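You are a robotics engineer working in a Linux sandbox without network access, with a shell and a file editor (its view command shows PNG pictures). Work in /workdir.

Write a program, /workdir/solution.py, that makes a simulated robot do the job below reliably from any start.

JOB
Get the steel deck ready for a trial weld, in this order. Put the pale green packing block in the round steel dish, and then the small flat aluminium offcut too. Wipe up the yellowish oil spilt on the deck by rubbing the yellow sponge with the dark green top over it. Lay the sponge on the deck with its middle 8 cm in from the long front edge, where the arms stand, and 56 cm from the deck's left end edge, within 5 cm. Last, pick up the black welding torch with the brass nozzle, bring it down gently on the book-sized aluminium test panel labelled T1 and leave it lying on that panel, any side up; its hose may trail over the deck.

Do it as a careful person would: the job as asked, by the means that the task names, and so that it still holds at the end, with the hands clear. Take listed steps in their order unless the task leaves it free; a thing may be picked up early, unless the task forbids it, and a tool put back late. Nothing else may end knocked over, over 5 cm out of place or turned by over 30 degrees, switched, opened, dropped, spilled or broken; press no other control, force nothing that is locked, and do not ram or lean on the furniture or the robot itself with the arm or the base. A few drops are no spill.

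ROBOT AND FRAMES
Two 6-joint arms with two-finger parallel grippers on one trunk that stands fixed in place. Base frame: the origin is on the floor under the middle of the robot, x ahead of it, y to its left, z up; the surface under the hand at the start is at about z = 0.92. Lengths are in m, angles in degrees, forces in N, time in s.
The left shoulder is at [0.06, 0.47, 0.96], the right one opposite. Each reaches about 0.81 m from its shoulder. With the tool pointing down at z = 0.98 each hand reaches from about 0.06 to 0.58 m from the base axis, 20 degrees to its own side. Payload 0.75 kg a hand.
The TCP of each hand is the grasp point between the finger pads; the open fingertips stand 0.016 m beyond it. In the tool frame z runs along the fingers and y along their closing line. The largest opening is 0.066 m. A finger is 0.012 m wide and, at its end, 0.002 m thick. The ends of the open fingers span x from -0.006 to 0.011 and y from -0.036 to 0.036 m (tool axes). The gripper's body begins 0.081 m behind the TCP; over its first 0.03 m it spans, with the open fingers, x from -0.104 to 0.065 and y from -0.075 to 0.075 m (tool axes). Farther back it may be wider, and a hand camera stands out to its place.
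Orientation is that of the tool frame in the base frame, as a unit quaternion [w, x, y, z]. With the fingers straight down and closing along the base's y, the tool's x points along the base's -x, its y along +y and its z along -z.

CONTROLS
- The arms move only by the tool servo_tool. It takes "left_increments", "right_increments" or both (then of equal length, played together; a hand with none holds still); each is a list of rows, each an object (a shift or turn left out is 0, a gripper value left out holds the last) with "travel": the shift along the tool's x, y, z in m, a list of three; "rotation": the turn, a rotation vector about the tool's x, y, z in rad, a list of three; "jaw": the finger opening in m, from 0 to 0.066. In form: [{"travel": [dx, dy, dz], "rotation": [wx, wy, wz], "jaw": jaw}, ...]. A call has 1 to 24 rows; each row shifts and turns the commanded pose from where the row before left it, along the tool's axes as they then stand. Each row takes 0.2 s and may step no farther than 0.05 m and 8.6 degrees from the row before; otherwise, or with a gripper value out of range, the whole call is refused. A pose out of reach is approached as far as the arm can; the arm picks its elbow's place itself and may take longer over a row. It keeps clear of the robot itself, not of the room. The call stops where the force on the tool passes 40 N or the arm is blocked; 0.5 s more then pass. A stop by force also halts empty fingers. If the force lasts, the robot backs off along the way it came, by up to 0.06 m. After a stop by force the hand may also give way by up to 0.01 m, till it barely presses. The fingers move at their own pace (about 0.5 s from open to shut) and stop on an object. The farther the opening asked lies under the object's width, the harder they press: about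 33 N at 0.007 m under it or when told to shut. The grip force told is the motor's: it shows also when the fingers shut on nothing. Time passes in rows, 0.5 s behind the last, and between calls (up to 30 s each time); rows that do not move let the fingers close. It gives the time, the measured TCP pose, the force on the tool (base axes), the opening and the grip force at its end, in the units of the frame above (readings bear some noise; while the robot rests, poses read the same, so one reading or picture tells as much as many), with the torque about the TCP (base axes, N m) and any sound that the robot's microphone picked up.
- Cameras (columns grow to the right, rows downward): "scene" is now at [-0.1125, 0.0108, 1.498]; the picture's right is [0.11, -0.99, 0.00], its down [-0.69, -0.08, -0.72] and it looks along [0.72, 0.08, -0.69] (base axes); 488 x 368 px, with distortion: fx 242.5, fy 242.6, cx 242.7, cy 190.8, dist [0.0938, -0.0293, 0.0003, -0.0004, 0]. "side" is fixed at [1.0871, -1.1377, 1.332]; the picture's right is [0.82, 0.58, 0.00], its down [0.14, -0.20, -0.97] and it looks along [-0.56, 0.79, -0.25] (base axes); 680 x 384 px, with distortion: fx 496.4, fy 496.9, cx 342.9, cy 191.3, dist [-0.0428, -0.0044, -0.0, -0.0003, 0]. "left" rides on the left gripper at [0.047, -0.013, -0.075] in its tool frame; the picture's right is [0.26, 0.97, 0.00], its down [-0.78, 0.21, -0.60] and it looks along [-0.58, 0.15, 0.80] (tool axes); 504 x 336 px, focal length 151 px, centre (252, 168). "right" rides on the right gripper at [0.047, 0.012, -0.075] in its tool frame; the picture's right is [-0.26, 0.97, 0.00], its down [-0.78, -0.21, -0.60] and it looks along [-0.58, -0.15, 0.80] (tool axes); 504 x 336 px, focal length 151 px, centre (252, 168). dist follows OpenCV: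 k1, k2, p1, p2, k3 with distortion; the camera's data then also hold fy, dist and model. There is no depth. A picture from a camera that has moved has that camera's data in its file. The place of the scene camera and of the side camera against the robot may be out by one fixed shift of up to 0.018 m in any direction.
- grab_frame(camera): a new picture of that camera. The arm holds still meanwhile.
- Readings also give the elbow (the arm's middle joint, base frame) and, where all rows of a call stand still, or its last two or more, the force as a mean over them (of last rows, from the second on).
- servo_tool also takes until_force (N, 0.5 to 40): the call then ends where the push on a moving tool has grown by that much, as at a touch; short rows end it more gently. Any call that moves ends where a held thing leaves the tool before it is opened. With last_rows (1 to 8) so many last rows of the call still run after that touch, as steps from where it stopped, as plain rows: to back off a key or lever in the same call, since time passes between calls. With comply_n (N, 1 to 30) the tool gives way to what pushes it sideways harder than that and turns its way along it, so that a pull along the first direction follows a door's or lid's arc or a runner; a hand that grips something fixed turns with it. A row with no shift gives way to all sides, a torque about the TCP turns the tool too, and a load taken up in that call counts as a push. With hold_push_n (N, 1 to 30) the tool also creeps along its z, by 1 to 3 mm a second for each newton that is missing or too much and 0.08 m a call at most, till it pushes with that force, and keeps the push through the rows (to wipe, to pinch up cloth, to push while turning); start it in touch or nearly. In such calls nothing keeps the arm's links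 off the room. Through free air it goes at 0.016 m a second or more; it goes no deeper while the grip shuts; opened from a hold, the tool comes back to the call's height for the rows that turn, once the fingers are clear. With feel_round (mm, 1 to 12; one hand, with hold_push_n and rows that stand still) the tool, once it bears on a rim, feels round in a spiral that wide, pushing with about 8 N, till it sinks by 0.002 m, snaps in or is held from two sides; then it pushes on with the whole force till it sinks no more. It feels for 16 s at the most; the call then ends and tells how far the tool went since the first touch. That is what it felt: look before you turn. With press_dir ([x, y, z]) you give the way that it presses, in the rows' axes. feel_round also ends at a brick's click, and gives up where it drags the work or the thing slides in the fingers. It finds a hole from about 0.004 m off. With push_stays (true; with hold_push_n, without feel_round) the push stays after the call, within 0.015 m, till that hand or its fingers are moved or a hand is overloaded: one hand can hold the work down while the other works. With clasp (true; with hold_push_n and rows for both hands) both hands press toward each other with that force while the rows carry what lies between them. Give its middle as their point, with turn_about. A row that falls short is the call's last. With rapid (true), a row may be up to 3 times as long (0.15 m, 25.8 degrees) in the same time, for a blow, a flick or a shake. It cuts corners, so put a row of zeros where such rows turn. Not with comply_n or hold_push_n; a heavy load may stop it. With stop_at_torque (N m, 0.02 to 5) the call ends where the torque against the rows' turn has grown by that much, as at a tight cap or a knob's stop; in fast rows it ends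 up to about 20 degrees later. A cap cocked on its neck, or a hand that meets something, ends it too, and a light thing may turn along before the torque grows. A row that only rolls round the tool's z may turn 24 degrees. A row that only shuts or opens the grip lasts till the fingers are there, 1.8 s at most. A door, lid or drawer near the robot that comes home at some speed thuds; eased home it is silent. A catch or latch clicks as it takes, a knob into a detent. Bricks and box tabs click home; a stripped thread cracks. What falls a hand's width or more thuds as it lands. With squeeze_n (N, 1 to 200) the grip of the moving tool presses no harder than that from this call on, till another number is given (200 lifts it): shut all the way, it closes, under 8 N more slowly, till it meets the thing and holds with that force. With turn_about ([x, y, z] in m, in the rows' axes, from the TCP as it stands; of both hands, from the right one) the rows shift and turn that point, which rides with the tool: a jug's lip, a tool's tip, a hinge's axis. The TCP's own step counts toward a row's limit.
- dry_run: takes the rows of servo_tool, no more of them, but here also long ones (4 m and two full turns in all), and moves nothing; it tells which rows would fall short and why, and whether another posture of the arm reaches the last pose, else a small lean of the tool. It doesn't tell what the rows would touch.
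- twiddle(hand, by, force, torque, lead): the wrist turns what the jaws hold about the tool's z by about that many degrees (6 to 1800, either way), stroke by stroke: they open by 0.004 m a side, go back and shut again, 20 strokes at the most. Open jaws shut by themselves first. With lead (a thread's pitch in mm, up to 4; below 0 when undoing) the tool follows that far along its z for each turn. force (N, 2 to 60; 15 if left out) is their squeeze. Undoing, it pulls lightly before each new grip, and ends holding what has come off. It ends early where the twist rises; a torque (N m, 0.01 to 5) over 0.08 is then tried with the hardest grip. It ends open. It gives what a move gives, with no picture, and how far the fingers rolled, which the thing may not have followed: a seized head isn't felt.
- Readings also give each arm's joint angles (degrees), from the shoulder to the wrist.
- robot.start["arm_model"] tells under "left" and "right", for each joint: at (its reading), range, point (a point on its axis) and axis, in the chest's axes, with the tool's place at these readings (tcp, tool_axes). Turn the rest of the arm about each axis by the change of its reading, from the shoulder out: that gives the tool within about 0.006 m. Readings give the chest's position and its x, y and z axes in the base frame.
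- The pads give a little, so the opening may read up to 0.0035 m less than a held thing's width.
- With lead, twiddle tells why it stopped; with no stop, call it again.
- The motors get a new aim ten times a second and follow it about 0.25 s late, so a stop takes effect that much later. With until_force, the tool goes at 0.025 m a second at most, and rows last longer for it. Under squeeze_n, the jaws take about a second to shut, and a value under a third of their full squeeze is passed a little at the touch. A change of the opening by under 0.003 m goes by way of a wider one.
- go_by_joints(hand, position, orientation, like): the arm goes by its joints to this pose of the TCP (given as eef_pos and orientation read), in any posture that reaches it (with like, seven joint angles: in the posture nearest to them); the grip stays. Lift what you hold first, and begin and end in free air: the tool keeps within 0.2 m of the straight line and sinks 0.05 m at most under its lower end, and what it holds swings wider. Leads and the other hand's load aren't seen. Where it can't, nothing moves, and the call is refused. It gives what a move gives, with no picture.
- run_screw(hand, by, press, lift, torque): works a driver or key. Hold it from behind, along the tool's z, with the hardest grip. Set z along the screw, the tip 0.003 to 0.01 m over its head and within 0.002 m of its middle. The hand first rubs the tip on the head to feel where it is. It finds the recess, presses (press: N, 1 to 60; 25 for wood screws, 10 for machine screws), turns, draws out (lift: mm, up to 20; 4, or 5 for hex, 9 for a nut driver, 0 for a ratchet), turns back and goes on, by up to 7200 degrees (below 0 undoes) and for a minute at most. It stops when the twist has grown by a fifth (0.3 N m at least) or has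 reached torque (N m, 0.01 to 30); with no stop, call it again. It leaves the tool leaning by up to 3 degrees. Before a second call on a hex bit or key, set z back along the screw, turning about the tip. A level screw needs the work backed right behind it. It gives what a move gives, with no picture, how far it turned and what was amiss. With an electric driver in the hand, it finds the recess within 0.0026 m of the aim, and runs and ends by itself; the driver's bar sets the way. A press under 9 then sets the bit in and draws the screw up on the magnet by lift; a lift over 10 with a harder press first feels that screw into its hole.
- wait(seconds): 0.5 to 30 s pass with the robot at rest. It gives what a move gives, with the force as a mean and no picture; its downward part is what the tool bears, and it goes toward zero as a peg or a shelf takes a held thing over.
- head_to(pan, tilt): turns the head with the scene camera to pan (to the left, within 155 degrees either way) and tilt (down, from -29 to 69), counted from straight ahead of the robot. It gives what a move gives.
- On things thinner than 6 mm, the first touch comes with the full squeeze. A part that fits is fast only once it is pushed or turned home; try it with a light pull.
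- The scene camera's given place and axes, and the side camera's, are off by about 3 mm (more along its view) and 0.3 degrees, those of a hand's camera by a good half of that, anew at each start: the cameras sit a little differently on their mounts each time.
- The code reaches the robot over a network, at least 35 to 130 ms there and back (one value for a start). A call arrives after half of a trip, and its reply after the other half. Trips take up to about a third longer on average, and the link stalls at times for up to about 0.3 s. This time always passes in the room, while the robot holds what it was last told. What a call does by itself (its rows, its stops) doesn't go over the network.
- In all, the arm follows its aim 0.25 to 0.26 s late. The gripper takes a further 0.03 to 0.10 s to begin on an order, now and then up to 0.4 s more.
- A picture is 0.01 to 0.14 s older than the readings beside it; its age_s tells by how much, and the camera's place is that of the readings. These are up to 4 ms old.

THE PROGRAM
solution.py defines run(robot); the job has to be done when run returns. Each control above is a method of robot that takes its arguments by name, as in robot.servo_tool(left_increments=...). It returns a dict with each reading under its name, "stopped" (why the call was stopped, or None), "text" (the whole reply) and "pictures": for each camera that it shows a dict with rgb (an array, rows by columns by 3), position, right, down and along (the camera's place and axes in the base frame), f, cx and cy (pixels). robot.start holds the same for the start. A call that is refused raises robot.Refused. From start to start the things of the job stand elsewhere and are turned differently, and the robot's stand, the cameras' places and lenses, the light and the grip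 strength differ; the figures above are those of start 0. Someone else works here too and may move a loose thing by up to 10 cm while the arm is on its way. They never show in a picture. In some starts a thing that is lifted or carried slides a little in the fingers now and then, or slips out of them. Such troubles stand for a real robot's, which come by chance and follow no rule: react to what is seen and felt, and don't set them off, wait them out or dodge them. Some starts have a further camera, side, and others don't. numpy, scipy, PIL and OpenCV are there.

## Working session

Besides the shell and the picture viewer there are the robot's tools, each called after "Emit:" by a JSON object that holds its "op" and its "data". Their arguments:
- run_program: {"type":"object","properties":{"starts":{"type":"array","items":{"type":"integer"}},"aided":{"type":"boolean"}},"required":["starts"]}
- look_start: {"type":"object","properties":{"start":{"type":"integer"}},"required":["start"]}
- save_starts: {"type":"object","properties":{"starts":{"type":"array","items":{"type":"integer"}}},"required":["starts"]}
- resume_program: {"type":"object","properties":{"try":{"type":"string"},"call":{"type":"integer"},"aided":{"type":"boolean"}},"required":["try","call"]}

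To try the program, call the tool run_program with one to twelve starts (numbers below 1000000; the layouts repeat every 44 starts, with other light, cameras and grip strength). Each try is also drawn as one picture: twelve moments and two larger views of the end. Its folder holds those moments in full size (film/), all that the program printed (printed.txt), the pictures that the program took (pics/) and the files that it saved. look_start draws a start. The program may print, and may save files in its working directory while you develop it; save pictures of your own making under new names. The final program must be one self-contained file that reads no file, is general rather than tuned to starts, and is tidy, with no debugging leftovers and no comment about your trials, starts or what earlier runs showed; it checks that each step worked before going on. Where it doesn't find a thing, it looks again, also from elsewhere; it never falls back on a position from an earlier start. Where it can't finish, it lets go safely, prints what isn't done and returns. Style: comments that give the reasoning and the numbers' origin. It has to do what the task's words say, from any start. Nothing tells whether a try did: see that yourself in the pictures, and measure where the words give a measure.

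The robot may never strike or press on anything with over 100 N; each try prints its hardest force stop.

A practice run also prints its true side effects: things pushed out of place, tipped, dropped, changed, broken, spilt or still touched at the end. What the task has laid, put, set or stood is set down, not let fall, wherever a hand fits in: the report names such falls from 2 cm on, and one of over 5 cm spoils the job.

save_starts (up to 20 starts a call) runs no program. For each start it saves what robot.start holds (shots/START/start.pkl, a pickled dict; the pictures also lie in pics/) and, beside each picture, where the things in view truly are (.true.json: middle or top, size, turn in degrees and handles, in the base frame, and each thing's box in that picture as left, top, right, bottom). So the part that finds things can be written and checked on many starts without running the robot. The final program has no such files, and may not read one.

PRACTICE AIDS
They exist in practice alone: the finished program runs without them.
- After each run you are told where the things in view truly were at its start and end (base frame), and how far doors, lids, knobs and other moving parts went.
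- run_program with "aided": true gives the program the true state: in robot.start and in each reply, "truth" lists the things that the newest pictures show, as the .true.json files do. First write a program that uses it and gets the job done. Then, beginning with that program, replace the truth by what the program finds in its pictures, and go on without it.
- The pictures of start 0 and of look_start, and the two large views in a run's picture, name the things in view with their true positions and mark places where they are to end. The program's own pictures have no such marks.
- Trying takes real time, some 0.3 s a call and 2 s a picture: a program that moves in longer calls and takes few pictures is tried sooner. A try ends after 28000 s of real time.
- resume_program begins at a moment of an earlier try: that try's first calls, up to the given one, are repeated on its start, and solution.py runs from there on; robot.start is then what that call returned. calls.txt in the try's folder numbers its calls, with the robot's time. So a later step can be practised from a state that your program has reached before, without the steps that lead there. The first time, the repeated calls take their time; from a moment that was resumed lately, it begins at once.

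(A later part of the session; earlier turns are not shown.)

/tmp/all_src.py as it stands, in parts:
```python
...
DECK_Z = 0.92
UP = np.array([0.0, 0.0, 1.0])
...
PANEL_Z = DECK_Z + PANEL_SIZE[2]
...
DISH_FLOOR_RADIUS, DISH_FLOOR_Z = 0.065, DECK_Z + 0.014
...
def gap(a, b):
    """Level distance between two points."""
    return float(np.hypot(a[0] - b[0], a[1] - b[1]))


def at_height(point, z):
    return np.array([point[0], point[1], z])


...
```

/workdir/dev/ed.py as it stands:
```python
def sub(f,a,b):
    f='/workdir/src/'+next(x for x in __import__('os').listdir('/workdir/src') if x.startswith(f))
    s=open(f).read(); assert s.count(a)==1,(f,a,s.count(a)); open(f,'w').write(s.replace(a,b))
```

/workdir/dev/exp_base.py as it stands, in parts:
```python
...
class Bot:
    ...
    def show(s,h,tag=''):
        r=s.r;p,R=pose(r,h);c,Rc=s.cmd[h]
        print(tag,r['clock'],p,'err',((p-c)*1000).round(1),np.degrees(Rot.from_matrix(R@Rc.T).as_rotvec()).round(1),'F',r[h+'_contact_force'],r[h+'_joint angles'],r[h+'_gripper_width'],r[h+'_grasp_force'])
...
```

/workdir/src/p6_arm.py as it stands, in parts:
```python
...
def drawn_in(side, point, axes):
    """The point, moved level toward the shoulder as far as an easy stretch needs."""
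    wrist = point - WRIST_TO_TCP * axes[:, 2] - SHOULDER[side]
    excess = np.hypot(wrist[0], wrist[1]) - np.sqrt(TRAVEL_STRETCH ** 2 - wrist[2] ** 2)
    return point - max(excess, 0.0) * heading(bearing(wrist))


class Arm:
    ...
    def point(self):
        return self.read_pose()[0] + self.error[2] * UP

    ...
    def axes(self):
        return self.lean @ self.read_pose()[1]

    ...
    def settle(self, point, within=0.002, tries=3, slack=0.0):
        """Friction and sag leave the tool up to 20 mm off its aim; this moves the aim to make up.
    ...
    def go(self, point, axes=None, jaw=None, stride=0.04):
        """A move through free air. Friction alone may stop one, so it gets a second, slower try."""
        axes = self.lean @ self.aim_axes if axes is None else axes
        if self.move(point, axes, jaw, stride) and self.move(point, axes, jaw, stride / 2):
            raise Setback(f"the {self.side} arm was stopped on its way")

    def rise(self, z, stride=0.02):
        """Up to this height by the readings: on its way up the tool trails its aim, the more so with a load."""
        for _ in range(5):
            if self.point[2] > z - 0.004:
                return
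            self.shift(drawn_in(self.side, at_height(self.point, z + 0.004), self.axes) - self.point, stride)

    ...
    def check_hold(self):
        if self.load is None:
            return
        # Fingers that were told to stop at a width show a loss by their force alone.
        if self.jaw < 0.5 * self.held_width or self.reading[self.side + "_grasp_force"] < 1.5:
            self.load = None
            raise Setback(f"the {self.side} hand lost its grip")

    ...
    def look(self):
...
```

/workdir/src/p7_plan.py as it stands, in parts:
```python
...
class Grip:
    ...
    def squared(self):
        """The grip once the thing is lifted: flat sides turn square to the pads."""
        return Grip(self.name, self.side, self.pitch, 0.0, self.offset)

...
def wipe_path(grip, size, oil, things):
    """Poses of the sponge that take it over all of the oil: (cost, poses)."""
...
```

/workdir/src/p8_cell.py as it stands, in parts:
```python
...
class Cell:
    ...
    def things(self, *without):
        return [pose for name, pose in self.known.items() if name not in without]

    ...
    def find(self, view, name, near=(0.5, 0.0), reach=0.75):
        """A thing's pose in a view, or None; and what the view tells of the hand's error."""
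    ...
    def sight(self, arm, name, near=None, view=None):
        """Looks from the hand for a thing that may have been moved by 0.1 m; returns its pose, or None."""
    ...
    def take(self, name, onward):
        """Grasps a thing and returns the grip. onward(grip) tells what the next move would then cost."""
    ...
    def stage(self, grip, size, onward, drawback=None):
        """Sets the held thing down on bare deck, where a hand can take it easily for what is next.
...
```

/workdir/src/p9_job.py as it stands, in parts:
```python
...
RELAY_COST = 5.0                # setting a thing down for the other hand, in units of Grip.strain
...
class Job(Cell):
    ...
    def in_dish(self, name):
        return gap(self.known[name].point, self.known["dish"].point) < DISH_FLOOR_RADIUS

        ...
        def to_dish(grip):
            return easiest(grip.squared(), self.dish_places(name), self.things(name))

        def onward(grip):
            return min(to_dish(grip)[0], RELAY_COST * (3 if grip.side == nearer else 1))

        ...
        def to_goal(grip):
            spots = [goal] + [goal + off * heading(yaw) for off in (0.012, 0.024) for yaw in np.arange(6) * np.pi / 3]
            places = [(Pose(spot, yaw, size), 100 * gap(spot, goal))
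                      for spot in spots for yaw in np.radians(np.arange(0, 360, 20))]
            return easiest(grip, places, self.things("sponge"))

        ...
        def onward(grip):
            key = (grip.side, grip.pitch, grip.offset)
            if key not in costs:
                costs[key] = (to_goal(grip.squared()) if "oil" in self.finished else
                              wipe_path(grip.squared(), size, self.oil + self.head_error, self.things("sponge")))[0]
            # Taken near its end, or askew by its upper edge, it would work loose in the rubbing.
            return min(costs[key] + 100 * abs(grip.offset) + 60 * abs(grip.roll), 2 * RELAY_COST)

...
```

```bash
cd /workdir && cat src/p1_view* src/p2_solid*
```

```text
# ---------------------------------------------------------------- pictures

def blur(image, sigma):
    return cv2.GaussianBlur(image, (0, 0), sigma)


def grow(mask, pixels):
    disc = cv2.getStructuringElement(cv2.MORPH_ELLIPSE, (2 * pixels + 1, 2 * pixels + 1))
    return cv2.dilate(mask.astype(np.uint8), disc) > 0


def blobs(mask, least):
    """The connected parts of a mask that have at least so many pixels, largest first."""
    count, labels, stats, _ = cv2.connectedComponentsWithStats(mask.astype(np.uint8))
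    order = sorted(range(1, count), key=lambda i: -stats[i, cv2.CC_STAT_AREA])
    return [labels == i for i in order if stats[i, cv2.CC_STAT_AREA] >= least]


def sample(image, pixels):
    """Bilinear values at an array of (column, row) pairs; zero outside the image."""
    flat = np.asarray(pixels, np.float32).reshape(-1, 2)
    columns = 1024                              # remap takes maps of limited height only
    padded = np.resize(flat, (-(-len(flat) // columns), columns, 2))
    values = cv2.remap(image, padded, None, cv2.INTER_LINEAR)
    values = values.reshape((-1,) + image.shape[2:])[:len(flat)]
    return values.reshape(np.shape(pixels)[:-1] + image.shape[2:])


class View:
    """A picture with its camera, in colours that are measured against the grey deck."""

    def __init__(self, picture):
        self.rgb = np.asarray(picture["rgb"], np.float32)
        self.eye = np.array(picture["position"], float)
        self.axes = np.array([picture["right"], picture["down"], picture["along"]], float)
        self.focal = np.array([picture["f"], picture.get("fy", picture["f"])], float)
        self.centre = np.array([picture["cx"], picture["cy"]]) - 0.5    # to pixel indices
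        self.dist = np.array(picture.get("dist", np.zeros(5)), float)
        self.hidden = np.zeros(self.rgb.shape[:2], bool)
        self.tcp = None                         # a hand's camera: the point it errs about

    def balance(self):
        """Takes out exposure and colour cast; most of what is lit near the robot is bare metal."""
        x, y = np.meshgrid(np.arange(0.25, 0.8, 0.005), np.arange(-0.6, 0.6, 0.005))
        pixels, seen = self.look_up(np.stack([x, y, np.full_like(x, DECK_Z)], -1))
        colours = sample(self.rgb, pixels[seen]) if seen.sum() > 50 else self.rgb[~self.hidden]
        lit = colours[(colours.max(1) > 80) & (colours.max(1) < 245)]
        lit = lit if len(lit) > 50 else colours + 1
        white = np.median(lit / lit[:, 1:2], axis=0) * np.median(lit[:, 1])
        red, green, blue = np.moveaxis(blur(self.rgb, 0.7) / white.astype(np.float32), 2, 0)
        unclipped = self.rgb.max(2) < 250       # a clipped highlight has a false tint
        self.light = (self.rgb / white.astype(np.float32)).mean(2)
        self.value = np.maximum(np.maximum(red, green), blue)
        self.green = (green - red) * unclipped
        self.yellow = (green - blue) * unclipped
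        return self

    def nudged(self, error):
        """Eye and axes once the hand is leant about x and y through its TCP and raised."""
        lean = turn([error[0], error[1], 0.0])
        return self.tcp + lean @ (self.eye - self.tcp) + error[2] * UP, self.axes @ lean.T

    def project(self, points, error=None):
        eye, axes = (self.eye, self.axes) if error is None else self.nudged(error)
        local = (np.asarray(points) - eye) @ axes.T
        flat = local[..., :2] / np.maximum(local[..., 2:], 1e-3)
        if self.dist.any():
            # The tangential terms come to under a fifth of a pixel. The polynomial
            # folds back far outside the picture, hence the cap on the radius.
            r2 = np.minimum((flat ** 2).sum(-1, keepdims=True), 2.2)
            flat = flat * (1 + self.dist[0] * r2 + self.dist[1] * r2 ** 2 + self.dist[4] * r2 ** 3)
        return flat * self.focal + self.centre

    def look_up(self, points, error=None):
        """The points' pixels, and which of them are in the picture and not behind the robot."""
        pixels = self.project(points, error)
        rows, columns = self.hidden.shape
        seen = (pixels >= 1).all(-1) & (pixels <= (columns - 2, rows - 2)).all(-1)
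        index = np.where(seen[..., None], np.rint(pixels), 0).astype(int)
        return pixels, seen & ~self.hidden[index[..., 1], index[..., 0]]

    def rays(self, pixels):
        flat = (np.asarray(pixels, float) - self.centre) / self.focal
        if self.dist.any():
            flat = cv2.undistortPoints(flat.reshape(-1, 1, 2), np.eye(3), self.dist).reshape(flat.shape)
        return flat @ self.axes[:2] + self.axes[2]

    def on_level(self, pixels, z):
        """Where the pixels' rays meet the level at height z; far away if they don't."""
        rays = self.rays(pixels)
        return self.eye + rays * (z - self.eye[2]) / np.minimum(rays[..., 2:], -1e-3)

    def hide(self, points, margin):
        """Marks the convex outline of these points as not showing the deck."""
        points = np.asarray(points)
        points = points[(points - self.eye) @ self.axes[2] > 0.005]
        if len(points) < 3:
            return
        mask = np.zeros(self.hidden.shape, np.uint8)
        hull = cv2.convexHull(np.clip(np.rint(self.project(points)), -9999, 9999).astype(np.int32))
        cv2.fillConvexPoly(mask, hull, 1)
        self.hidden |= grow(mask, margin)


class Map:
    """A view's level at some height, seen from straight above on a regular grid."""

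    def __init__(self, view, middle, half, cell):
        self.cell = cell
        self.origin = np.array(middle, float) - (half[0], half[1], 0.0)
        rows, columns = np.indices((int(2 * half[0] / cell) + 1, int(2 * half[1] / cell) + 1))
        self.points = self.origin + cell * np.stack([rows, columns, 0 * rows], -1)
        pixels, self.seen = view.look_up(self.points)
        self.pixels = pixels.astype(np.float32)

    def of(self, image):
        return cv2.remap(image, self.pixels, None, cv2.INTER_LINEAR, borderMode=cv2.BORDER_REPLICATE)

    def cells(self, points):
        """(column, row) pairs of points, as sample takes them."""
        return ((np.asarray(points) - self.origin) / self.cell)[..., 1::-1]


# A finger's bulk in tool axes, y counted outward from its pad; fitted round its outline in the picture.
FINGER_BULK = np.array([(x, y, z) for z, xs, ys in ((0.017, (-0.007, 0.008), (0.0, 0.004)),
                                                    (-0.03, (-0.012, 0.016), (0.0, 0.042)),
                                                    (-0.06, (-0.022, 0.021), (0.0, 0.07)))
                        for x in xs for y in ys])


def finger_bulks(jaw):
    return [(FINGER_BULK + (0, jaw / 2, 0)) * (1, sign, 1) for sign in (1, -1)]


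# ---------------------------------------------------------------- the block and the sponge

# How far a hand's lean (about x and y) and height may be from what is believed.
HAND_DOUBT = np.array([0.045, 0.045, 0.004])

# The block's long sides lean inward. The sponge is 25 mm of yellow foam under a
# green layer; after a fall it may lie with the foam up, or on its side.
BLOCK_SHAPE = np.vstack([oblong(*BLOCK_SIZE[:2]), oblong(BLOCK_SIZE[0], 0.028, BLOCK_SIZE[2])])
GREEN_LAYER = np.vstack([oblong(*SPONGE_SIZE[:2], z, 0.007) for z in (0.025, SPONGE_SIZE[2])])
FOAM_UP = np.vstack([oblong(*SPONGE_SIZE[:2], z, 0.007) for z in (0.007, SPONGE_SIZE[2])])
SPONGE_ON_SIDE = (SPONGE_SIZE[0], SPONGE_SIZE[2], SPONGE_SIZE[1])


def green_patches(view, block):
    """Masks of the green patches that have the block's tint, or else the sponge top's.

    Against the deck, the block is about half as much yellower as it is greener,
    the sponge's top 0.8 times as much, and the torch's teal rings hardly at all.
    """
    least = 8 if view.tcp is None else 40
    greenness = view.green / np.maximum(view.value, 0.3) * ~view.hidden     # alike in light and shade
    for patch in blobs(greenness > 0.065, least):
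        strong = patch & (view.green >= np.median(view.green[patch]))
        tint = np.median(view.yellow[strong]) / np.median(view.green[strong])
        depth = np.median(greenness[strong])
        is_block = 0.2 < tint < 0.66 and 0.08 < depth < 0.27
        is_sponge = not is_block and 0.55 < tint < 1.3 and depth > 0.16
        if is_block if block else is_sponge:
            # A little under half the colour's strength marks the outline however soft the picture is.
            yield from blobs(patch & (greenness > 0.4 * np.median(greenness[patch])), least)[:1]


def outline_of(view, patch):
    """Pixels round a patch, without those where the robot or the picture's frame cuts it."""
    fine = cv2.resize(blur(patch.astype(np.float32), 0.7), None, fx=3, fy=3) > 0.5
    contours, _ = cv2.findContours(fine.astype(np.uint8), cv2.RETR_EXTERNAL, cv2.CHAIN_APPROX_NONE)
    if not contours:
        return np.zeros((0, 2))
    pixels = (max(contours, key=len)[::3, 0] + 0.5) / 3 - 0.5
    cut = grow(view.hidden, 2)
    cut[:2] = cut[-2:] = cut[:, :2] = cut[:, -2:] = True
    index = np.rint(pixels).astype(int)
    return pixels[~cut[index[:, 1], index[:, 0]]]


def hull_distance(corners, pixels):
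    """How far each pixel lies outside (positive) the convex outline of the corners."""
    hull = corners[cv2.convexHull(corners.astype(np.float32), returnPoints=False)[:, 0]]
    sides = np.roll(hull, -1, 0) - hull
    normals = sides[:, ::-1] * (1, -1) / (np.linalg.norm(sides, axis=1, keepdims=True) + 1e-9)
    return (pixels @ normals.T - (hull * normals).sum(1)).max(1)


def fit_shape(view, patch, shape, z):
    """Fits a convex shape that stands at height z to a patch.

    Seen from a hand, the known size and the perspective also tell how the hand
    truly leans and how high it is. Returns a score (the overlap of shape and
    patch, less a toll on an unlikely error), the pose and that error of the hand.
    """
    pixels = outline_of(view, patch)
    if len(pixels) < 8:
        return 0.0, None, None
    spots = view.on_level(np.argwhere(patch)[:, ::-1], z + shape[:, 2].mean())
    middle = spots.mean(0)
    # Neighbouring outline pixels err together, so they count as about 40 findings.
    weight = min(1.0, np.sqrt(40 / len(pixels))) / 0.6
    free = 3 if view.tcp is None else 6

    def corners(q):
        return view.project(Pose((q[0], q[1], z), q[2]).place(shape), q[3:] if len(q) > 3 else None)

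    def misfit(q):
        off = hull_distance(corners(q), pixels)
        return np.r_[weight * off / (1 + (off / 1.5) ** 2) ** 0.25, q[3:] / HAND_DOUBT[:len(q) - 3]]

    scale = np.r_[0.002, 0.002, 0.05, HAND_DOUBT / 3]
    fits = [least_squares(misfit, (middle[0], middle[1], yaw), x_scale=scale[:3], max_nfev=15)
            for yaw in np.arange(4) * np.pi / 4]
    start = np.r_[min(fits, key=lambda fit: fit.cost).x, np.zeros(free - 3)]
    q = least_squares(misfit, start, x_scale=scale[:free], max_nfev=30).x
    drawn = np.zeros(patch.shape, np.uint8)
    hull = cv2.convexHull(np.clip(np.rint(corners(q) * 8), -30000, 30000).astype(np.int32))
    cv2.fillConvexPoly(drawn, hull, 1, shift=3)
    drawn = (drawn > 0) & ~view.hidden
    overlap = (drawn & patch).sum() / (drawn | patch).sum()
    error = np.r_[q[3:], np.zeros(6 - free)]
    return overlap - 0.01 * ((error / HAND_DOUBT) ** 2).sum(), Pose((q[0], q[1], z), q[2]), error


def best_fit(view, options, z, near, reach):
    """The best of several (patch, shape, size) that lie within reach of a point: (score, pose, hand error)."""
    best = (0.0, None, None)
    for patch, shape, size in options:
        if gap(view.on_level(np.argwhere(patch).mean(0)[::-1], z + size[2] / 2), near) < reach:
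            score, pose, error = fit_shape(view, patch, shape, z)
            if score > best[0]:
                best = (score, Pose(pose.point, pose.yaw, size), error)
    return best


def find_block(view, z, near, reach):
    patches = list(green_patches(view, True))
    options = [(patch, BLOCK_SHAPE, BLOCK_SIZE) for patch in patches]
    if z == DISH_FLOOR_Z:
        # The dish mirrors the block's colour, but far more dimly than its lit faces show it.
        lit = [blobs(patch & (view.green > 0.5 * np.percentile(view.green[patch], 95)), 1)[0] for patch in patches]
        options = [(patch, shape, BLOCK_SIZE) for patch in lit for shape in (BLOCK_SHAPE, BLOCK_SHAPE[4:])]
    return best_fit(view, options, z, near, reach)


def find_sponge(view, z, near, reach):
    options = [(patch, GREEN_LAYER, SPONGE_SIZE) for patch in green_patches(view, False)]
    yellowness = view.yellow / np.maximum(view.value, 0.3) * ~view.hidden
    for patch in blobs((yellowness > 0.3) & (view.green > -0.6 * view.yellow), 40):
        whole = blobs(patch | ((view.green > 0.03) & (yellowness > 0.1) & grow(patch, 30)), 1)[0]
        options += [(patch, FOAM_UP, SPONGE_SIZE)] if patch.sum() > 0.6 * whole.sum() else []
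        options += [(whole, box(SPONGE_ON_SIDE), SPONGE_ON_SIDE)]
    return best_fit(view, options, z, near, reach)
```

```bash
cd /workdir && cat src/p3_edges* src/p4_deck* src/p5_torch*
```

```text
# ---------------------------------------------------------------- bare metal things, by their edges

class Edges:
    """The slopes of a map's brightness. Metal on metal shows little else than its outline."""

    def __init__(self, view, level, faint):
        self.light = level.of(view.light)
        shade = blur(np.log(np.maximum(self.light, 0.05)), 0.7)
        self.slope = [cv2.Sobel(shade, -1, 0, 1) / 8, cv2.Sobel(shade, -1, 1, 0) / 8]     # along x, along y
        self.seen, self.faint = level.seen, faint

    def across(self, yaw):
        """0 to 1: how clearly an edge runs across this direction. One of slope `faint` counts half."""
        cos, sin = np.float32([np.cos(yaw), np.sin(yaw)])
        normal = np.abs(self.slope[0] * cos + self.slope[1] * sin)
        askew = np.abs(self.slope[1] * cos - self.slope[0] * sin)
        return blur(np.where(self.seen, normal / (normal + 2 * askew + self.faint), np.float32(0.15)), 0.8)


class Hairlines:
    """The thin dark lines of a map, and the dark flanks of its steps; soft shadows don't count."""

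    def __init__(self, view, level, faint):
        self.light = level.of(view.light)
        shade = blur(np.log(np.maximum(self.light, 0.05)), 0.9)
        self.bend = [cv2.Sobel(shade, -1, dx, dy) / (4 * faint) for dx, dy in ((0, 2), (1, 1), (2, 0))]
        self.seen = level.seen

    def across(self, yaw):
        """Up to 1 on a line across this direction. Grain gives either sign and cancels along a side."""
        cos, sin = np.float32([np.cos(yaw), np.sin(yaw)])
        bend = self.bend[0] * cos ** 2 + self.bend[1] * 2 * cos * sin + self.bend[2] * sin ** 2
        return np.where(self.seen, np.clip(bend, -1, 1), np.float32(0.1))


def mean_over(image, outline, cell):
    """For each cell of a map, the mean over a line or convex area that is placed about that cell."""
    half = int(np.abs(outline).max() / cell) + 2
    kernel = np.zeros((2 * half + 1, 2 * half + 1), np.float32)
    cv2.fillConvexPoly(kernel, np.rint((outline[:, 1::-1] / cell + half) * 8).astype(np.int32), 1.0, shift=3)
    return cv2.filter2D(image, -1, kernel / kernel.sum(), borderType=cv2.BORDER_REPLICATE)


def search_oblong(level, edges, size, plain):
    """The place and yaw at which all four sides of an oblong lie best on edges: (score, pose).

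    plain is 1 where the map looks like the thing's top, and less where it doesn't.
    """
    best = (0.0, None)
    for yaw in np.radians(np.arange(-90, 90, 3)):
        frame = Pose(np.zeros(3), yaw)
        corners = frame.place(oblong(*size[:2]))
        long_sides, ends = edges.across(yaw + np.pi / 2), edges.across(yaw)
        sides = [mean_over((long_sides, ends)[i % 2], corners[[i, (i + 1) % 4]], level.cell) for i in range(4)]
        # A cell's slack allows for a scale error. By the geometric mean, one
        # strong line can't make up for sides that aren't there.
        sides = [cv2.dilate(side, np.ones((3, 3))) for side in sides]
        score = np.prod(np.maximum(sides, 0.0) + np.float32(0.05), axis=0) ** 0.25
        score *= mean_over(plain, 0.85 * corners, level.cell)
        cell = np.unravel_index(score.argmax(), score.shape)
        if score[cell] > best[0]:
            best = (float(score[cell]), Pose(level.points[cell] - size[2] * UP, yaw, size))
    return best


def find_panel(view):
    level = Map(view, (0.45, -0.15, PANEL_Z), (0.33, 0.6), 0.003)
    edges = Edges(view, level, 0.012)
    bright = np.clip((edges.light - 0.5) / 0.65, 0, 1)      # aluminium is brighter than the steel
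    return search_oblong(level, edges, PANEL_SIZE, np.where(level.seen, bright, np.float32(0.7)))


def find_offcut(view, z, near, reach):
    """Looks from a hand, within reach of a point, for the offcut lying at height z: (score, pose)."""
    level = Map(view, at_height(near, z + OFFCUT_SIZE[2]), (reach + 0.035,) * 2, 0.001)
    lines = Hairlines(view, level, 0.008)
    # The panel's label is of about the same size, but bears dark writing. The block and the oil have colour.
    marked = lines.light < 0.8 * cv2.medianBlur(np.uint8(np.clip(lines.light * 100, 0, 255)), 21) / 100
    tinted = np.maximum(np.abs(level.of(view.green)), level.of(view.yellow)) > 0.09
    plain = np.where(level.seen, np.where(marked | tinted | (lines.light < 0.5), -8.0, 1.0), 0.6)
    return search_oblong(level, lines, OFFCUT_SIZE, plain.astype(np.float32))


def find_dish(view, near, reach):
    """The place where both the rim and the edge of the floor lie best on edges: (score, pose)."""
    cell = 0.003 if view.tcp is None else 0.0015
    yaws = np.arange(20) * np.pi / 20
    score = 1.0
    for radius, z in ((DISH_RIM_RADIUS, DISH_RIM_Z), (DISH_FLOOR_RADIUS, DISH_FLOOR_Z)):
        level = Map(view, at_height(near, z), np.minimum(reach, (0.3, 0.7)) + DISH_RIM_RADIUS, cell)
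        edges = Edges(view, level, 0.02)
        ring = 0.0
        for yaw in yaws:
            found = np.dstack([edges.across(yaw) * level.seen, level.seen]).astype(np.float32)
            for spoke in (radius * heading(yaw), -radius * heading(yaw)):
                ring += cv2.warpAffine(found, np.c_[np.eye(2), -spoke[1::-1] / cell], level.seen.shape[::-1])
        # The fingers and what they hold may hide up to half of the circle at no cost.
        score = score * np.sqrt(ring[..., 0] / np.maximum(ring[..., 1], len(yaws)))
    best = np.unravel_index(score.argmax(), score.shape)
    return float(score[best]), Pose(at_height(level.points[best], DECK_Z))


# ---------------------------------------------------------------- the deck and the oil

def find_corner(view):
    """The deck's front left corner, with the yaw that points from the front edge inward; or None."""
    x, y = np.meshgrid(np.arange(0.1, 0.5, 0.003), np.arange(-0.4, 1.0, 0.003), indexing="ij")
    shade = np.log(np.maximum(view.light, 0.05))
    ahead = np.abs(y[0]) < 0.35                 # the stretch of the front edge between the arms
    best = None
    for yaw in np.radians(np.arange(-10, 10.1, 0.5)):
        points = Pose((0, 0, DECK_Z), yaw).place(np.stack([x, y, 0 * x], -1))
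        pixels, seen = view.look_up(points)
        flat = sample(shade, pixels)
        # Coming from the robot, the plate's dark side gives way to its top, which stays bright.
        rise = np.median((flat[4:] - flat[:-4])[:, ahead], axis=1)
        profile = np.median(flat[:, ahead], axis=1)
        stays_bright = np.array([profile[i + 4:i + 40].min() > -0.5 for i in range(len(rise) - 1)] + [False])
        front = int((rise * stays_bright).argmax())
        if stays_bright[front] and (best is None or rise[front] > best[0]):
            best = (rise[front], front + 2, points, flat, seen, yaw)
    if best is None or best[0] < 0.1:
        return None
    _, front, points, flat, seen, yaw = best

    # The left edge is a line square to the front edge, just where that one ends.
    top = slice(front + 4, front + 70)
    step = np.abs(flat[top, 4:] - flat[top, :-4]) * (seen[top, 4:] & seen[top, :-4])
    line = np.minimum(step, 0.25).mean(0)
    lip = np.clip(flat[front + 2] - flat[front - 2], 0, 0.15)
    ends = np.array([lip[max(i - 25, 0):i + 1].mean() - lip[i + 3:i + 28].mean() for i in range(len(line))])
    score = line * np.maximum(ends, 0) * (y[0, 2:-2] > 0.2)
    return Pose(points[front, score.argmax() + 2], yaw) if score.max() > 0.002 else None


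def oil_spots(view, middle, half, least):
    """The patches, as arrays of points, that are yellower than the deck by at least so much.

    Oil is about 0.15 yellower than the deck and neither greener nor redder. That
    tells it from rust and brass, which are redder, and from the far yellower sponge.
    """
    level = Map(view, at_height(middle, DECK_Z), half, 0.003)
    yellow, green = level.of(view.yellow), level.of(view.green)
    patches = blobs((yellow - np.median(yellow[level.seen]) > least) & level.seen, 6)
    return [level.points[patch] for patch in patches
            if np.percentile(yellow[patch], 90) < 0.28 and np.median(np.abs(green[patch])) < 0.04
            and np.median(level.of(view.value)[patch]) > 0.55]


# ---------------------------------------------------------------- the torch

# The torch's pose is that of its handle, with the yaw toward the hose.
HANDLE_RADIUS = 0.018
HANDLE_RISE = 0.021                 # of its axis over what it lies on
HANDLE_SIZE = (0.137, 2 * HANDLE_RADIUS, HANDLE_RISE + HANDLE_RADIUS)
RINGS_AT = np.array([0.021, 0.0, 0.0])
NOZZLE_AT = np.array([-0.185, -0.034, 0.0])
NOZZLE_RADIUS = 0.011
NOZZLE_SIZE = (0.056, 2 * NOZZLE_RADIUS, 2 * NOZZLE_RADIUS)
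NOZZLE_SHAPE = np.array([(x, r * np.cos(a), NOZZLE_RADIUS + r * np.sin(a))
                         for x, r in ((-0.028, 0.009), (0.0, NOZZLE_RADIUS), (0.028, 0.009))
                         for a in np.arange(8) * np.pi / 4])


def teal_spots(view, z, near, reach):
    """The middles of the few most teal patches at this height."""
    level = Map(view, at_height(near, z), (min(reach, 0.4), reach), 0.002)
    plausible = (view.yellow < 0.5 * view.green) & (view.light < 0.7)
    teal = blur(level.of(blur(view.green * plausible, 0.8)) * level.seen, 3)      # merges the three rings
    for _ in range(4):
        peak = np.unravel_index(teal.argmax(), teal.shape)
        if teal[peak] < 0.02:
            return
        patch = next(patch for patch in blobs(teal > 0.6 * teal[peak], 1) if patch[peak])
        yield level.points[patch].mean(0)
        teal[grow(patch, 12)] = 0


def find_torch(view, z, near, reach):
    """Teal rings on a thick dark bar that has a red trigger ahead of them: (score, pose)."""
    dark = np.clip((0.65 - view.light) / 0.25, 0, 1) * (view.green > -0.1)
    red = np.clip((-view.green - 0.05) / 0.1, 0, 1) * (view.yellow < 0.08)
    bar = np.arange(-0.075, 0.036, 0.01)
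    # Each cue: a picture, where on the torch it should be high, and what counts where that is hidden.
    cues = ((dark, lattice(bar, (-0.014, -0.007, 0, 0.007, 0.014)), 0.7),                     # handle
            (1 - dark, lattice(bar, (-0.032, -0.024, 0.024, 0.032)), 0.5),                    # deck beside it
            (0.5 + dark / 2, lattice(np.arange(-0.15, -0.09, 0.01), (-0.004, 0, 0.004)), 0.9),    # neck
            (0.4 + 6 * red, lattice((-0.055, -0.045, -0.035), np.arange(-0.035, 0.036, 0.007)), 0.4))    # trigger
    best = (0.0, None)
    # What shows of the rings is their upper side. That places them along the handle,
    # while the ray through their middle goes on to meet the handle's axis.
    for upper in teal_spots(view, z + HANDLE_RISE + 0.75 * HANDLE_RADIUS, near, reach):
        spot = view.on_level(view.project(upper), z + HANDLE_RISE)
        for yaw in np.radians(np.arange(0, 360, 3)):
            spots = spot + np.arange(-0.012, 0.0121, 0.0015)[:, None] * heading(yaw + np.pi / 2)
            score = 1.0
            for image, local, unknown in cues:
                pixels, seen = view.look_up(spots[:, None] + local @ turn(yaw * UP).T)
                score = score * np.minimum(np.where(seen, sample(image, pixels), unknown).mean(1), 1.0)
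            if score.max() > best[0]:
                axis = Pose(at_height(spots[score.argmax()], z), yaw)
                best = (float(score.max()), Pose(axis.place(axis.local(upper) * (1, 0, 0) - RINGS_AT), yaw, HANDLE_SIZE))
    return best


def find_nozzle(view, torch, z):
    """The brass piece about 0.19 m ahead of the handle's middle, with its yaw toward the handle; or None."""
    brass = (view.green < -0.04) & (view.yellow > 0.05) & ~view.hidden
    reach = 1 if view.tcp is None else 4        # closes the highlight that runs along it
    for patch in blobs(~grow(~grow(brass, reach), reach), 12 if view.tcp is None else 150):
        along, across, _ = torch.local(view.on_level(np.argwhere(patch).mean(0)[::-1], z + NOZZLE_RADIUS))
        if abs(along - NOZZLE_AT[0]) < 0.05 and abs(across) < 0.08:
            score, pose, _ = fit_shape(view, patch, NOZZLE_SHAPE, z)
            if score > 0.35:
                return Pose(pose.point, torch.yaw + wrap(pose.yaw - torch.yaw, np.pi), NOZZLE_SIZE)
    return None
```

```bash
cd /workdir && cat dev/spy.py dev/t20.py dev/core.py dev/build.sh dev/o.sh dev/ed.py dev/lm.py
```

```text
# ======================= development only
import pickle as _pickle, time as _time
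_out=open('out.txt','w')
def note(*a):
    print(*[np.round(x,4) if isinstance(x,(np.ndarray,float,np.floating)) else x for x in a],file=_out,flush=True)
np.set_printoptions(suppress=True,linewidth=200)
_arms={}
_init=Arm.__init__
def _ini(self,robot,side): _init(self,robot,side); _arms[side]=self
Arm.__init__=_ini
class Spy:
    def __init__(s,robot):
        s._r=robot;s.start=robot.start;s.Refused=robot.Refused;s.log=[];s.truth={};s.last=robot.start;s.n=0;s.tag='';s.upd(robot.start)
    def upd(s,r):
        for t in r.get('truth') or []: s.truth[t['name']]=t
    def __getattr__(s,k):
        f=getattr(s._r,k)
        def g(**kw):
            r=f(**kw);s.upd(r);s.n+=1
            if k=='grab_frame':
                c=kw['camera'];s.log.append(dict(tag=s.tag,n=s.n,cam=c,pic=r['pictures'][c],r={a:b for a,b in s.last.items() if a!='pictures'},truth=dict(s.truth),seen=r.get('truth')))
                note(f'  #{s.n} PIC {len(s.log)-1} {c} {s.tag}')
            elif 'clock' in r:
                s.last=r
                for h in SIDES:
                    if h+'_increments' in kw or kw.get('hand')==h:
                        o={a:b for a,b in kw.items() if 'increments' not in a and a not in('press_dir','like','orientation','hand')}
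                        q=r[h+'_orientation'];z=Rotation.from_quat([q[1],q[2],q[3],q[0]]).as_matrix()[:,2]
                        A=_arms.get(h)
                        d=f"d{np.round((np.array(r[h+'_eef_pos'])-A.aim)*1000).astype(int).tolist()} t{np.degrees(np.cross(A.aim_axes[:,2],z))[:2].round(1).tolist()}" if A else ''
                        note(f"  #{s.n} {r['clock']} {h[0]}{len(kw.get(h+'_increments',[]))} {o or ''} {r[h+'_eef_pos']} {d} F{np.round(r[h+'_contact_force']).astype(int).tolist()} e{r[h+'_joint angles'][3]:.0f} w={r[h+'_gripper_width']} g={r[h+'_grasp_force']}",(r['stopped'] or '')[:200],*[f'{a}={b}' for a,b in r.items() if 'sound' in a or 'heard' in a or 'microph' in a])
            return r
        return g
    def save(s):
        for e in s.log:
            e['pic']=dict(e['pic'])
        _pickle.dump(s.log,open('log.pkl','wb'))
def _f(x):
    if isinstance(x,Pose): return f"P({x.point[0]:.3f},{x.point[1]:.3f},{x.point[2]:.3f},{np.degrees(wrap(x.yaw)):.0f}{'' if x.size is None else ' w%.0f'%(x.size[1]*1000)})"
    if isinstance(x,Grip): return f"G({x.name} {x.side} p{np.degrees(x.pitch):.0f} r{np.degrees(x.roll):.0f} o{x.offset*1000:.0f})"
    if isinstance(x,Arm): return x.side
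    if isinstance(x,View) or callable(x): return '.'
    if isinstance(x,(tuple,list)): return '('+','.join(_f(y) for y in x)+')'
    if isinstance(x,(np.ndarray,float,np.floating)): return str(np.round(x,3))
    return str(x)
def _trace(cls,n):
    f=getattr(cls,n)
    def g(self,*a,**k):
        note('>',n,*[_f(x) for x in a]); old=self.robot.tag; self.robot.tag=n[:6]+':'+next((getattr(x,'name',x) for x in a if isinstance(x,(str,Grip))),'')
        try: r=f(self,*a,**k)
        except Setback as e:
            note('<!',n,e); raise
        finally: self.robot.tag=old
        if r is not None: note('<',n,_f(r))
        if n=='survey': note('   known',*[k+_f(v) for k,v in self.known.items()],'corner',_f(self.corner),'bias',_f(self.head_error),'oil',None if self.oil is None else (len(self.oil),_f(self.oil.mean(0))))
        if n=='survey' and self.robot.truth: note('   truth',*[f"{k}{v.get('centre',v.get('top'))}{v.get('yaw','')}" for k,v in self.robot.truth.items()])
        return r
    setattr(cls,n,g)
for _n in('survey','glance','sight','take','close_in','carry','set_down','stage','let_go'): _trace(Cell,_n)
for _n in('search_offcut','put_in_dish','swing_sponge','wipe','wipe_and_lay','draw_torch_near','lay_torch'): _trace(Job,_n)
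def _score(n):
    f=globals()[n]
    def g(view,*a):
        r=f(view,*a)
        if view.tcp is not None or r[0]<ENOUGH[n[5:]]+.06: note('     ',n,'%.2f'%r[0],_f(r[1]),*([np.degrees(r[2][:2]).round(1),round(r[2][2]*1000,1)] if len(r)>2 and r[2] is not None and view.tcp is not None else []))
        return r
    globals()[n]=g
for _n in('find_panel','find_dish','find_block','find_offcut','find_sponge','find_torch'): _score(_n)
_oil=oil_spots
def oil_spots(v,m,h,l):
    r=_oil(v,m,h,l); note('      oil',[(len(p),p.mean(0)[:2].round(3).tolist()) for p in r]); return r
_run=run
def run(robot):
    s=Spy(robot)
    try: _run(s)
    finally: s.save(); note('calls',s.n,'pics',len(s.log),'cpu',_time.process_time())
from core import *
import time
R=np.radians
def world(s):
    T=truth(s);D=np.array(T['steel deck']['top']);k={}
    f=lambda n,size,z:Pose(at_height(T[n]['centre'],z),R(T[n]['yaw']),size)
    k['panel']=f('aluminium test panel',PANEL_SIZE,DECK_Z);k['block']=f('packing block',BLOCK_SIZE,PANEL_Z);k['offcut']=f('aluminium offcut',OFFCUT_SIZE,PANEL_Z)
    k['dish']=Pose(at_height(T['steel parts dish']['centre'],DECK_Z))
    c=np.array(T['sponge']['corners']);d=c[1]-c[0];e=c[2]-c[1]
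    if np.linalg.norm(d[:2])<np.linalg.norm(e[:2]): d=e
    k['sponge']=Pose(at_height(T['sponge']['centre'],DECK_Z),bearing(d),SPONGE_SIZE)
    k['torch']=Pose(D+(.142,-.171,0),R(-44),HANDLE_SIZE);k['nozzle']=Pose(D+(-.03,-.052,0),0,NOZZLE_SIZE)
    oil=np.array([D+(-.135,.18,0)+heading(a)*(.038,.047,0) for a in np.arange(12)*np.pi/6])
    return D,k,oil
def g(w): return 'NONE' if not w else f"{w[0][1].side[0]} p{np.degrees(w[0][1].pitch):.0f} r{np.degrees(w[0][1].roll):.0f} o{w[0][1].offset*1000:.0f} c{w[0][0]:.1f}"
if __name__=='__main__':
  for s in range(44):
    D,k,oil=world(s);o=[]
    for n in('block','offcut','sponge','nozzle'):
        t=time.time();w=grips_for(n,k[n],[p for m,p in k.items() if m!=n]);o.append(g(w))
    th=[k['dish'],k['panel']]
    wp=[(round(wipe_path(Grip('sponge',h,R(p)),SPONGE_SIZE,oil,th)[0],1),h[0],p) for h in SIDES for p in(15,25,35)]
    print(s,D[:2],'|'.join(o),'wipe',min(wp),'gap %.0f %.0f'%(-1000*k['panel'].inside(oil).max(),1000*(min(gap(p,k['dish'].point) for p in oil)-.075)),'pan',round(np.degrees(wrap(k['panel'].yaw-R(-34),np.pi))),k['panel'].point[:2])
import glob,pickle,sys,json
_src=''.join(open(f).read() for f in sorted(glob.glob('/workdir/src/p*.py')))
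open('/tmp/all_src.py','w').write(_src)
exec(compile(_src,'/tmp/all_src.py','exec'))
from lm import montage
from util import load,truth
np.set_printoptions(precision=3,suppress=True,linewidth=200)
def rpose(r,h):
    q=r[h+'_orientation']; return np.array(r[h+'_eef_pos']),Rotation.from_quat([q[1],q[2],q[3],q[0]]).as_matrix()
def hview(pic,r,h):
    v=View(pic);p,R=rpose(r,h);v.tcp=p
    for b in finger_bulks(r[h+'_gripper_width']): v.hide(b@R.T+p,4)
    v.hidden[300:]=True
    return v.balance()
def log(run): return pickle.load(open(glob.glob(f'/workdir/runs/{run}/log.pkl')[0],'rb'))
def bgr(v): return np.clip(v.rgb[...,::-1],0,255).astype(np.uint8).copy()
def dots(im,uv,c=(0,0,255),sc=1,r=1):
    for u,w in np.reshape(uv,(-1,2)):
        if abs(u)<3000 and abs(w)<3000: cv2.circle(im,(int(((u+.5)*sc-.5)*8),int(((w+.5)*sc-.5)*8)),int(8*r),c,-1,cv2.LINE_AA,3)
def poly(im,uv,c=(0,0,255),sc=1):
    cv2.polylines(im,[np.clip(((np.array(uv)+.5)*sc-.5)*8,-30000,30000).astype(np.int32)],True,c,1,cv2.LINE_AA,3)
def hide_arm(v,r,h):
    p,R=rpose(r,h);cube=np.array([(x,y,z) for x in(-1,1) for y in(-1,1) for z in(-1,1)])
    ch=[SHOULDER[h],np.array(r[h+'_elbow']),p-.2*R[:,2]]
    for a,b in zip(ch,ch[1:]): v.hide(np.vstack([a+.035*cube,b+.035*cube]),1)
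    v.hide(np.vstack([cube*(.065,.08,.06)+(-.02,0,-.14),cube*(.01,.04,0)+(0,0,.016)])@R.T+p,1)
def sview(pic,r):
    v=View(pic)
    for h in SIDES: hide_arm(v,r,h)
    return v.balance()
def scenes(pat='*',tags=None):
    for f in sorted(glob.glob(f'/workdir/runs/{pat}/log.pkl')):
        for i,e in enumerate(pickle.load(open(f,'rb'))):
            if e['cam']=='scene' and (tags is None or e['tag'] in tags): yield f.split('/')[-2]+f':{i}',sview(e['pic'],e['r']),e['truth']
def starts(rng=range(44)):
    for s in rng:
        d=load(s); yield str(s),sview(d['pictures']['scene'],d),truth(s)
#!/bin/bash
cd /workdir
if [ "$1" = final ]; then cat src/p*.py > solution.py
elif [ -n "$1" ]; then cat src/p*.py dev/$1 dev/spy.py > solution.py
else cat src/p*.py dev/spy.py > solution.py; fi
python3 -m py_compile solution.py; wc -l solution.py; date
#!/bin/bash
# o.sh RUN FROM_PATTERN NLINES
grep -v "^   truth\|^      oil" /workdir/runs/$1/out.txt | sed 's/squeeze_n/sq/; s/hold_push_n/push/' | awk -v p="$2" -v n="$3" -v k="${4:-1}" '$0~p{c++} c>=k&&m<n{print; m++}' | cut -c1-${5:-170}
def sub(f,a,b):
    f='/workdir/src/'+next(x for x in __import__('os').listdir('/workdir/src') if x.startswith(f))
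    s=open(f).read(); assert s.count(a)==1,(f,a,s.count(a)); open(f,'w').write(s.replace(a,b))
import sys,pickle,cv2,numpy as np
def montage(ims,cols,out,scale=1):
    h=max(i.shape[0] for i in ims);w=max(i.shape[1] for i in ims)
    ims=[cv2.copyMakeBorder(i,0,h-i.shape[0],0,w-i.shape[1],0) for i in ims]
    while len(ims)%cols: ims.append(ims[0]*0)
    m=np.vstack([np.hstack(ims[i:i+cols]) for i in range(0,len(ims),cols)])
    if scale!=1: m=cv2.resize(m,None,fx=scale,fy=scale,interpolation=cv2.INTER_AREA if scale<1 else cv2.INTER_CUBIC)
    cv2.imwrite(out,m)
if __name__=='__main__':
    L=pickle.load(open(f'/workdir/runs/{sys.argv[1]}/log.pkl','rb'))
    want=sys.argv[3:]
    ims=[]
    for i,e in enumerate(L):
        if want and e['tag'] not in want and str(i) not in want: continue
        im=e['pic']['rgb'][...,::-1].copy(); cv2.putText(im,f"{i} {e['tag']}",(5,20),0,0.6,(0,255,255),2); ims.append(im)
    montage(ims,int(sys.argv[2]),'/workdir/v/m1.png')
```

```bash
cd /workdir/dev && cat > /tmp/e1.py <<'EOF'
from ed import sub
# finished moves to Cell
sub('p9','''        self.finished = set()       # the things that were last set down at their goal, and the oil once gone
''','')
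sub('p8','''        self.held_size = None ''','''        self.finished = set()       # the things that were last set down at their goal, and the oil once gone
        self.held_size = None ''')
sub('p8','''        options = [(onward(option), option) for option in options]
''','''        costs = np.minimum([onward(option) for option in options], 100.0)
        options = [(cost, option) for cost, option in zip(costs, options) if cost < costs.min() + 6]
''')
sub('p8','''for next_cost, option in options if next_cost < np.inf for flip''','''for next_cost, option in options for flip''')
sub('p8','''        for z in (DECK_Z, PANEL_Z) + ((DISH_FLOOR_Z,) if name in ("block", "offcut") else ()):
''','''        by_dish = "dish" in self.known and gap(near, self.known["dish"].point) < reach + DISH_FLOOR_RADIUS
        for z in (DECK_Z, PANEL_Z) + ((DISH_FLOOR_Z,) if by_dish and name in ("block", "offcut") else ()):
''')
sub('p8','''    def sight(self, arm, name, near=None, view=None):
        """Looks from the hand for a thing that may have been moved by 0.1 m; returns its pose, or None."""
        near = self.known[name].point if near is None else near
        pose, error = self.find(view or arm.look(), name, near, 0.13)
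''','''    def sight(self, arm, name, near=None, view=None, reach=0.13):
        """Looks from the hand for a thing that may have been moved by 0.1 m; returns its pose, or None."""
        near = self.known[name].point if near is None else near
        pose, error = self.find(view or arm.look(), name, near, reach)
''')
sub('p8','''            arm.settle(point - back * axes[:, 2], 0.0015)
''','''            arm.settle(point - back * axes[:, 2], 0.0015, slack=0.0 if name == "sponge" else 0.01)
''')
sub('p8','''            arm.settle(above)
''','''            arm.settle(above, slack=0.005)
''')
sub('p8','''        arm.go(drawn_in(arm.side, at_height(point, z + 0.005), axes), axes, stride=0.015)
''','''        arm.go(drawn_in(arm.side, at_height(point, z + 0.012), axes), axes, stride=0.015)      # 12 mm for the sag
        arm.rise(z - 0.008, 0.01)
''')
sub('p8','''        above = at_height(point, min(arm.point[2], ground + point[2] - pose.point[2] + 0.015))
        arm.go(above, axes, stride=0.01)
        arm.settle(above, 0.003)
''','''        above = at_height(point, max(ground, pose.point[2]) + point[2] - pose.point[2] + 0.018)
        arm.go(above, axes, stride=0.01)
        arm.settle(above, 0.003, slack=0.008)
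''')
sub('p9','''                self.finished.add(name)
                return bool(self.sight(arm, name)) and self.in_dish(name)
            pose = better
        self.stage(grip, pose.size, self.known["dish"].point)
''','''                self.finished.add(name)
                if name == "block":
                    return bool(self.sight(arm, name)) and self.in_dish(name)
                # Bright on bright steel, the offcut may not show. Then the spot where it touched down counts.
                view = arm.look()
                self.sight(arm, "dish", view=view)
                self.sight(arm, name, view=view, reach=0.015)
                return self.in_dish(name)
            pose = better
        self.stage(grip, pose.size, lambda option: to_dish(option)[0])
''')
sub('p9','''                         hold_push_n=3, press_dir=(-UP @ arm.aim_axes).tolist())
                arm.check_hold()
''','''                         hold_push_n=3, press_dir=(-UP @ arm.aim_axes).tolist())
''')
sub('p9','''        arm.check_hold()
        ground''','''        ground''')
sub('p9','''        def onward(grip):
            key = (grip.side, grip.pitch, grip.offset)
            if key not in costs:
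                costs[key] = (to_goal(grip.squared()) if "oil" in self.finished else
                              wipe_path(grip.squared(), size, self.oil + self.head_error, self.things("sponge")))[0]
            # Taken near its end, or askew by its upper edge, it would work loose in the rubbing.
            return min(costs[key] + 100 * abs(grip.offset) + 60 * abs(grip.roll), 2 * RELAY_COST)

        self.finished.discard("sponge")
        grip = self.take("sponge", onward)
        fit_to_wipe, grip, size = onward(grip) < 2 * RELAY_COST, grip.squared(), self.held_size
''','''        def onward(grip):
            key = (grip.side, grip.pitch, grip.offset, "oil" in self.finished)
            if key not in costs:
                costs[key] = (to_goal(grip.squared()) if "oil" in self.finished else
                              wipe_path(grip.squared(), size, self.oil + self.head_error, self.things("sponge")))[0]
            # Taken near its end, or askew by its upper edge, it would work loose in the rubbing.
            return costs[key] + 100 * abs(grip.offset) + 60 * abs(grip.roll)

        def early(spots):
            """The sponge belongs at its goal only after the wiping."""
            return 20.0 * ("oil" not in self.finished) * (np.linalg.norm(spots - goal, axis=1) < 0.065)

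        self.finished.discard("sponge")
        grip = self.take("sponge", lambda grip: min(onward(grip), 2 * RELAY_COST))
        fit_to_wipe, grip, size = onward(grip) < 2 * RELAY_COST, grip.squared(), self.held_size
''')
sub('p9','''            self.stage(grip, size, goal if "oil" in self.finished else self.oil.mean(0), keep_off=goal)
''','''            self.stage(grip, size, onward, early)
''')
EOF
python3 /tmp/e1.py; cd ..; dev/o.sh 012_start19 "lay_torch" 140 1 150 | tail -110
```

```text
Traceback (most recent call last):
  File "/tmp/e1.py", line 1, in <module>
    from ed import sub
ModuleNotFoundError: No module named 'ed'
```

```bash
cd /workdir/dev && PYTHONPATH=/workdir/dev python3 /tmp/e1.py; cd ..; ls runs | tail; dev/o.sh 013_start19 "lay_torch" 400 1 150 | grep -v "^  #" | head -70
```

```text
009_start16
009_start3
010_start4
010_start42
011_start19
011_start4
011_start42
012_start19
013_start19
013_start4
> lay_torch
> survey panel torch nozzle
   known panelP(0.387,-0.309,0.920,87 w150) dishP(0.289,0.142,0.920,0) torchP(0.704,-0.363,0.920,-45 w36) nozzleP(0.547,-0.254,0.920,-2 w22) blockP(0.
> draw_torch_near
> take nozzle .
> sight right nozzle
< sight P(0.540,-0.248,0.920,-2 w22)
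> close_in right G(nozzle right p15 r0 o12) 6.252
> sight right nozzle
< sight P(0.542,-0.249,0.920,-2 w22)
< take G(nozzle right p15 r0 o12)
< lay_torch False
> lay_torch
> survey panel torch nozzle
   known panelP(0.381,-0.306,0.920,-90 w150) dishP(0.289,0.142,0.920,0) torchP(0.621,-0.362,0.920,-42 w36) blockP(0.268,0.127,0.934,121 w40) offcutP(0
> take torch .
> sight right torch
      find_torch 0.82 P(0.622,-0.354,0.920,-45 w36)
      find_torch 0.70 P(0.604,-0.352,0.942,-42 w36)
< sight P(0.622,-0.354,0.920,-45 w36)
> close_in right G(torch right p15 r20 o21) 5.55
> sight right torch
      find_torch 0.82 P(0.622,-0.355,0.920,-45 w36)
      find_torch 0.66 P(0.606,-0.348,0.942,-45 w36)
< sight P(0.622,-0.355,0.920,-45 w36)
< take G(torch right p15 r20 o21)
> carry G(torch right p15 r5 o21) P(0.434,-0.535,0.942,-85 w36) 0.035
> carry G(torch right p15 r5 o21) P(0.421,-0.386,0.942,-85 w36) 0.035
> set_down G(torch right p15 r5 o21) P(0.421,-0.386,0.942,-85 w36)
< lay_torch False
> lay_torch
> survey panel torch nozzle
   known panelP(0.381,-0.306,0.920,87 w150) dishP(0.289,0.142,0.920,0) blockP(0.268,0.127,0.934,121 w40) offcutP(0.304,0.148,0.934,-60 w24) spongeP(0.
> take torch .
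> sight right torch
      find_torch 0.80 P(0.422,-0.382,0.920,-51 w36)
      find_torch 0.81 P(0.420,-0.375,0.942,-54 w36)
< sight P(0.420,-0.375,0.942,-54 w36)
> close_in right G(torch right p0 r0 o21) 5.445
> sight right torch
      find_torch 0.80 P(0.422,-0.383,0.920,-51 w36)
      find_torch 0.83 P(0.418,-0.374,0.942,-54 w36)
< sight P(0.418,-0.374,0.942,-54 w36)
< take G(torch right p0 r0 o21)
> carry G(torch right p0 r0 o21) P(0.420,-0.538,0.942,-89 w36) 0.035
> carry G(torch right p0 r0 o21) P(0.417,-0.388,0.942,-89 w36) 0.035
> set_down G(torch right p0 r0 o21) P(0.417,-0.388,0.942,-89 w36)
< lay_torch False
> lay_torch
> survey panel torch nozzle
   known panelP(0.384,-0.309,0.920,-90 w150) dishP(0.289,0.142,0.920,0) blockP(0.268,0.128,0.934,122 w40) offcutP(0.304,0.148,0.934,-60 w24) spongeP(0
> take torch .
> sight right torch
      find_torch 0.80 P(0.411,-0.397,0.920,-51 w36)
      find_torch 0.80 P(0.408,-0.390,0.942,-51 w36)
< sight P(0.408,-0.390,0.942,-51 w36)
> close_in right G(torch right p0 r0 o21) 5.445
> sight right torch
      find_torch 0.80 P(0.410,-0.401,0.920,-51 w36)
      find_torch 0.82 P(0.407,-0.390,0.942,-51 w36)
< sight P(0.407,-0.390,0.942,-51 w36)
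< take G(torch right p0 r0 o21)
> carry G(torch right p0 r0 o21) P(0.429,-0.539,0.942,-86 w36) 0.035
> carry G(torch right p0 r0 o21) P(0.419,-0.389,0.942,-86 w36) 0.035
> set_down G(torch right p0 r0 o21) P(0.419,-0.389,0.942,-86 w36)
< lay_torch False
> lay_torch
> survey panel torch nozzle
   known panelP(0.378,-0.309,0.920,87 w150) dishP(0.289,0.145,0.920,0) blockP(0.268,0.130,0.934,123 w40) offcutP(0.304,0.148,0.934,-60 w24) spongeP(0.
< lay_torch True
```

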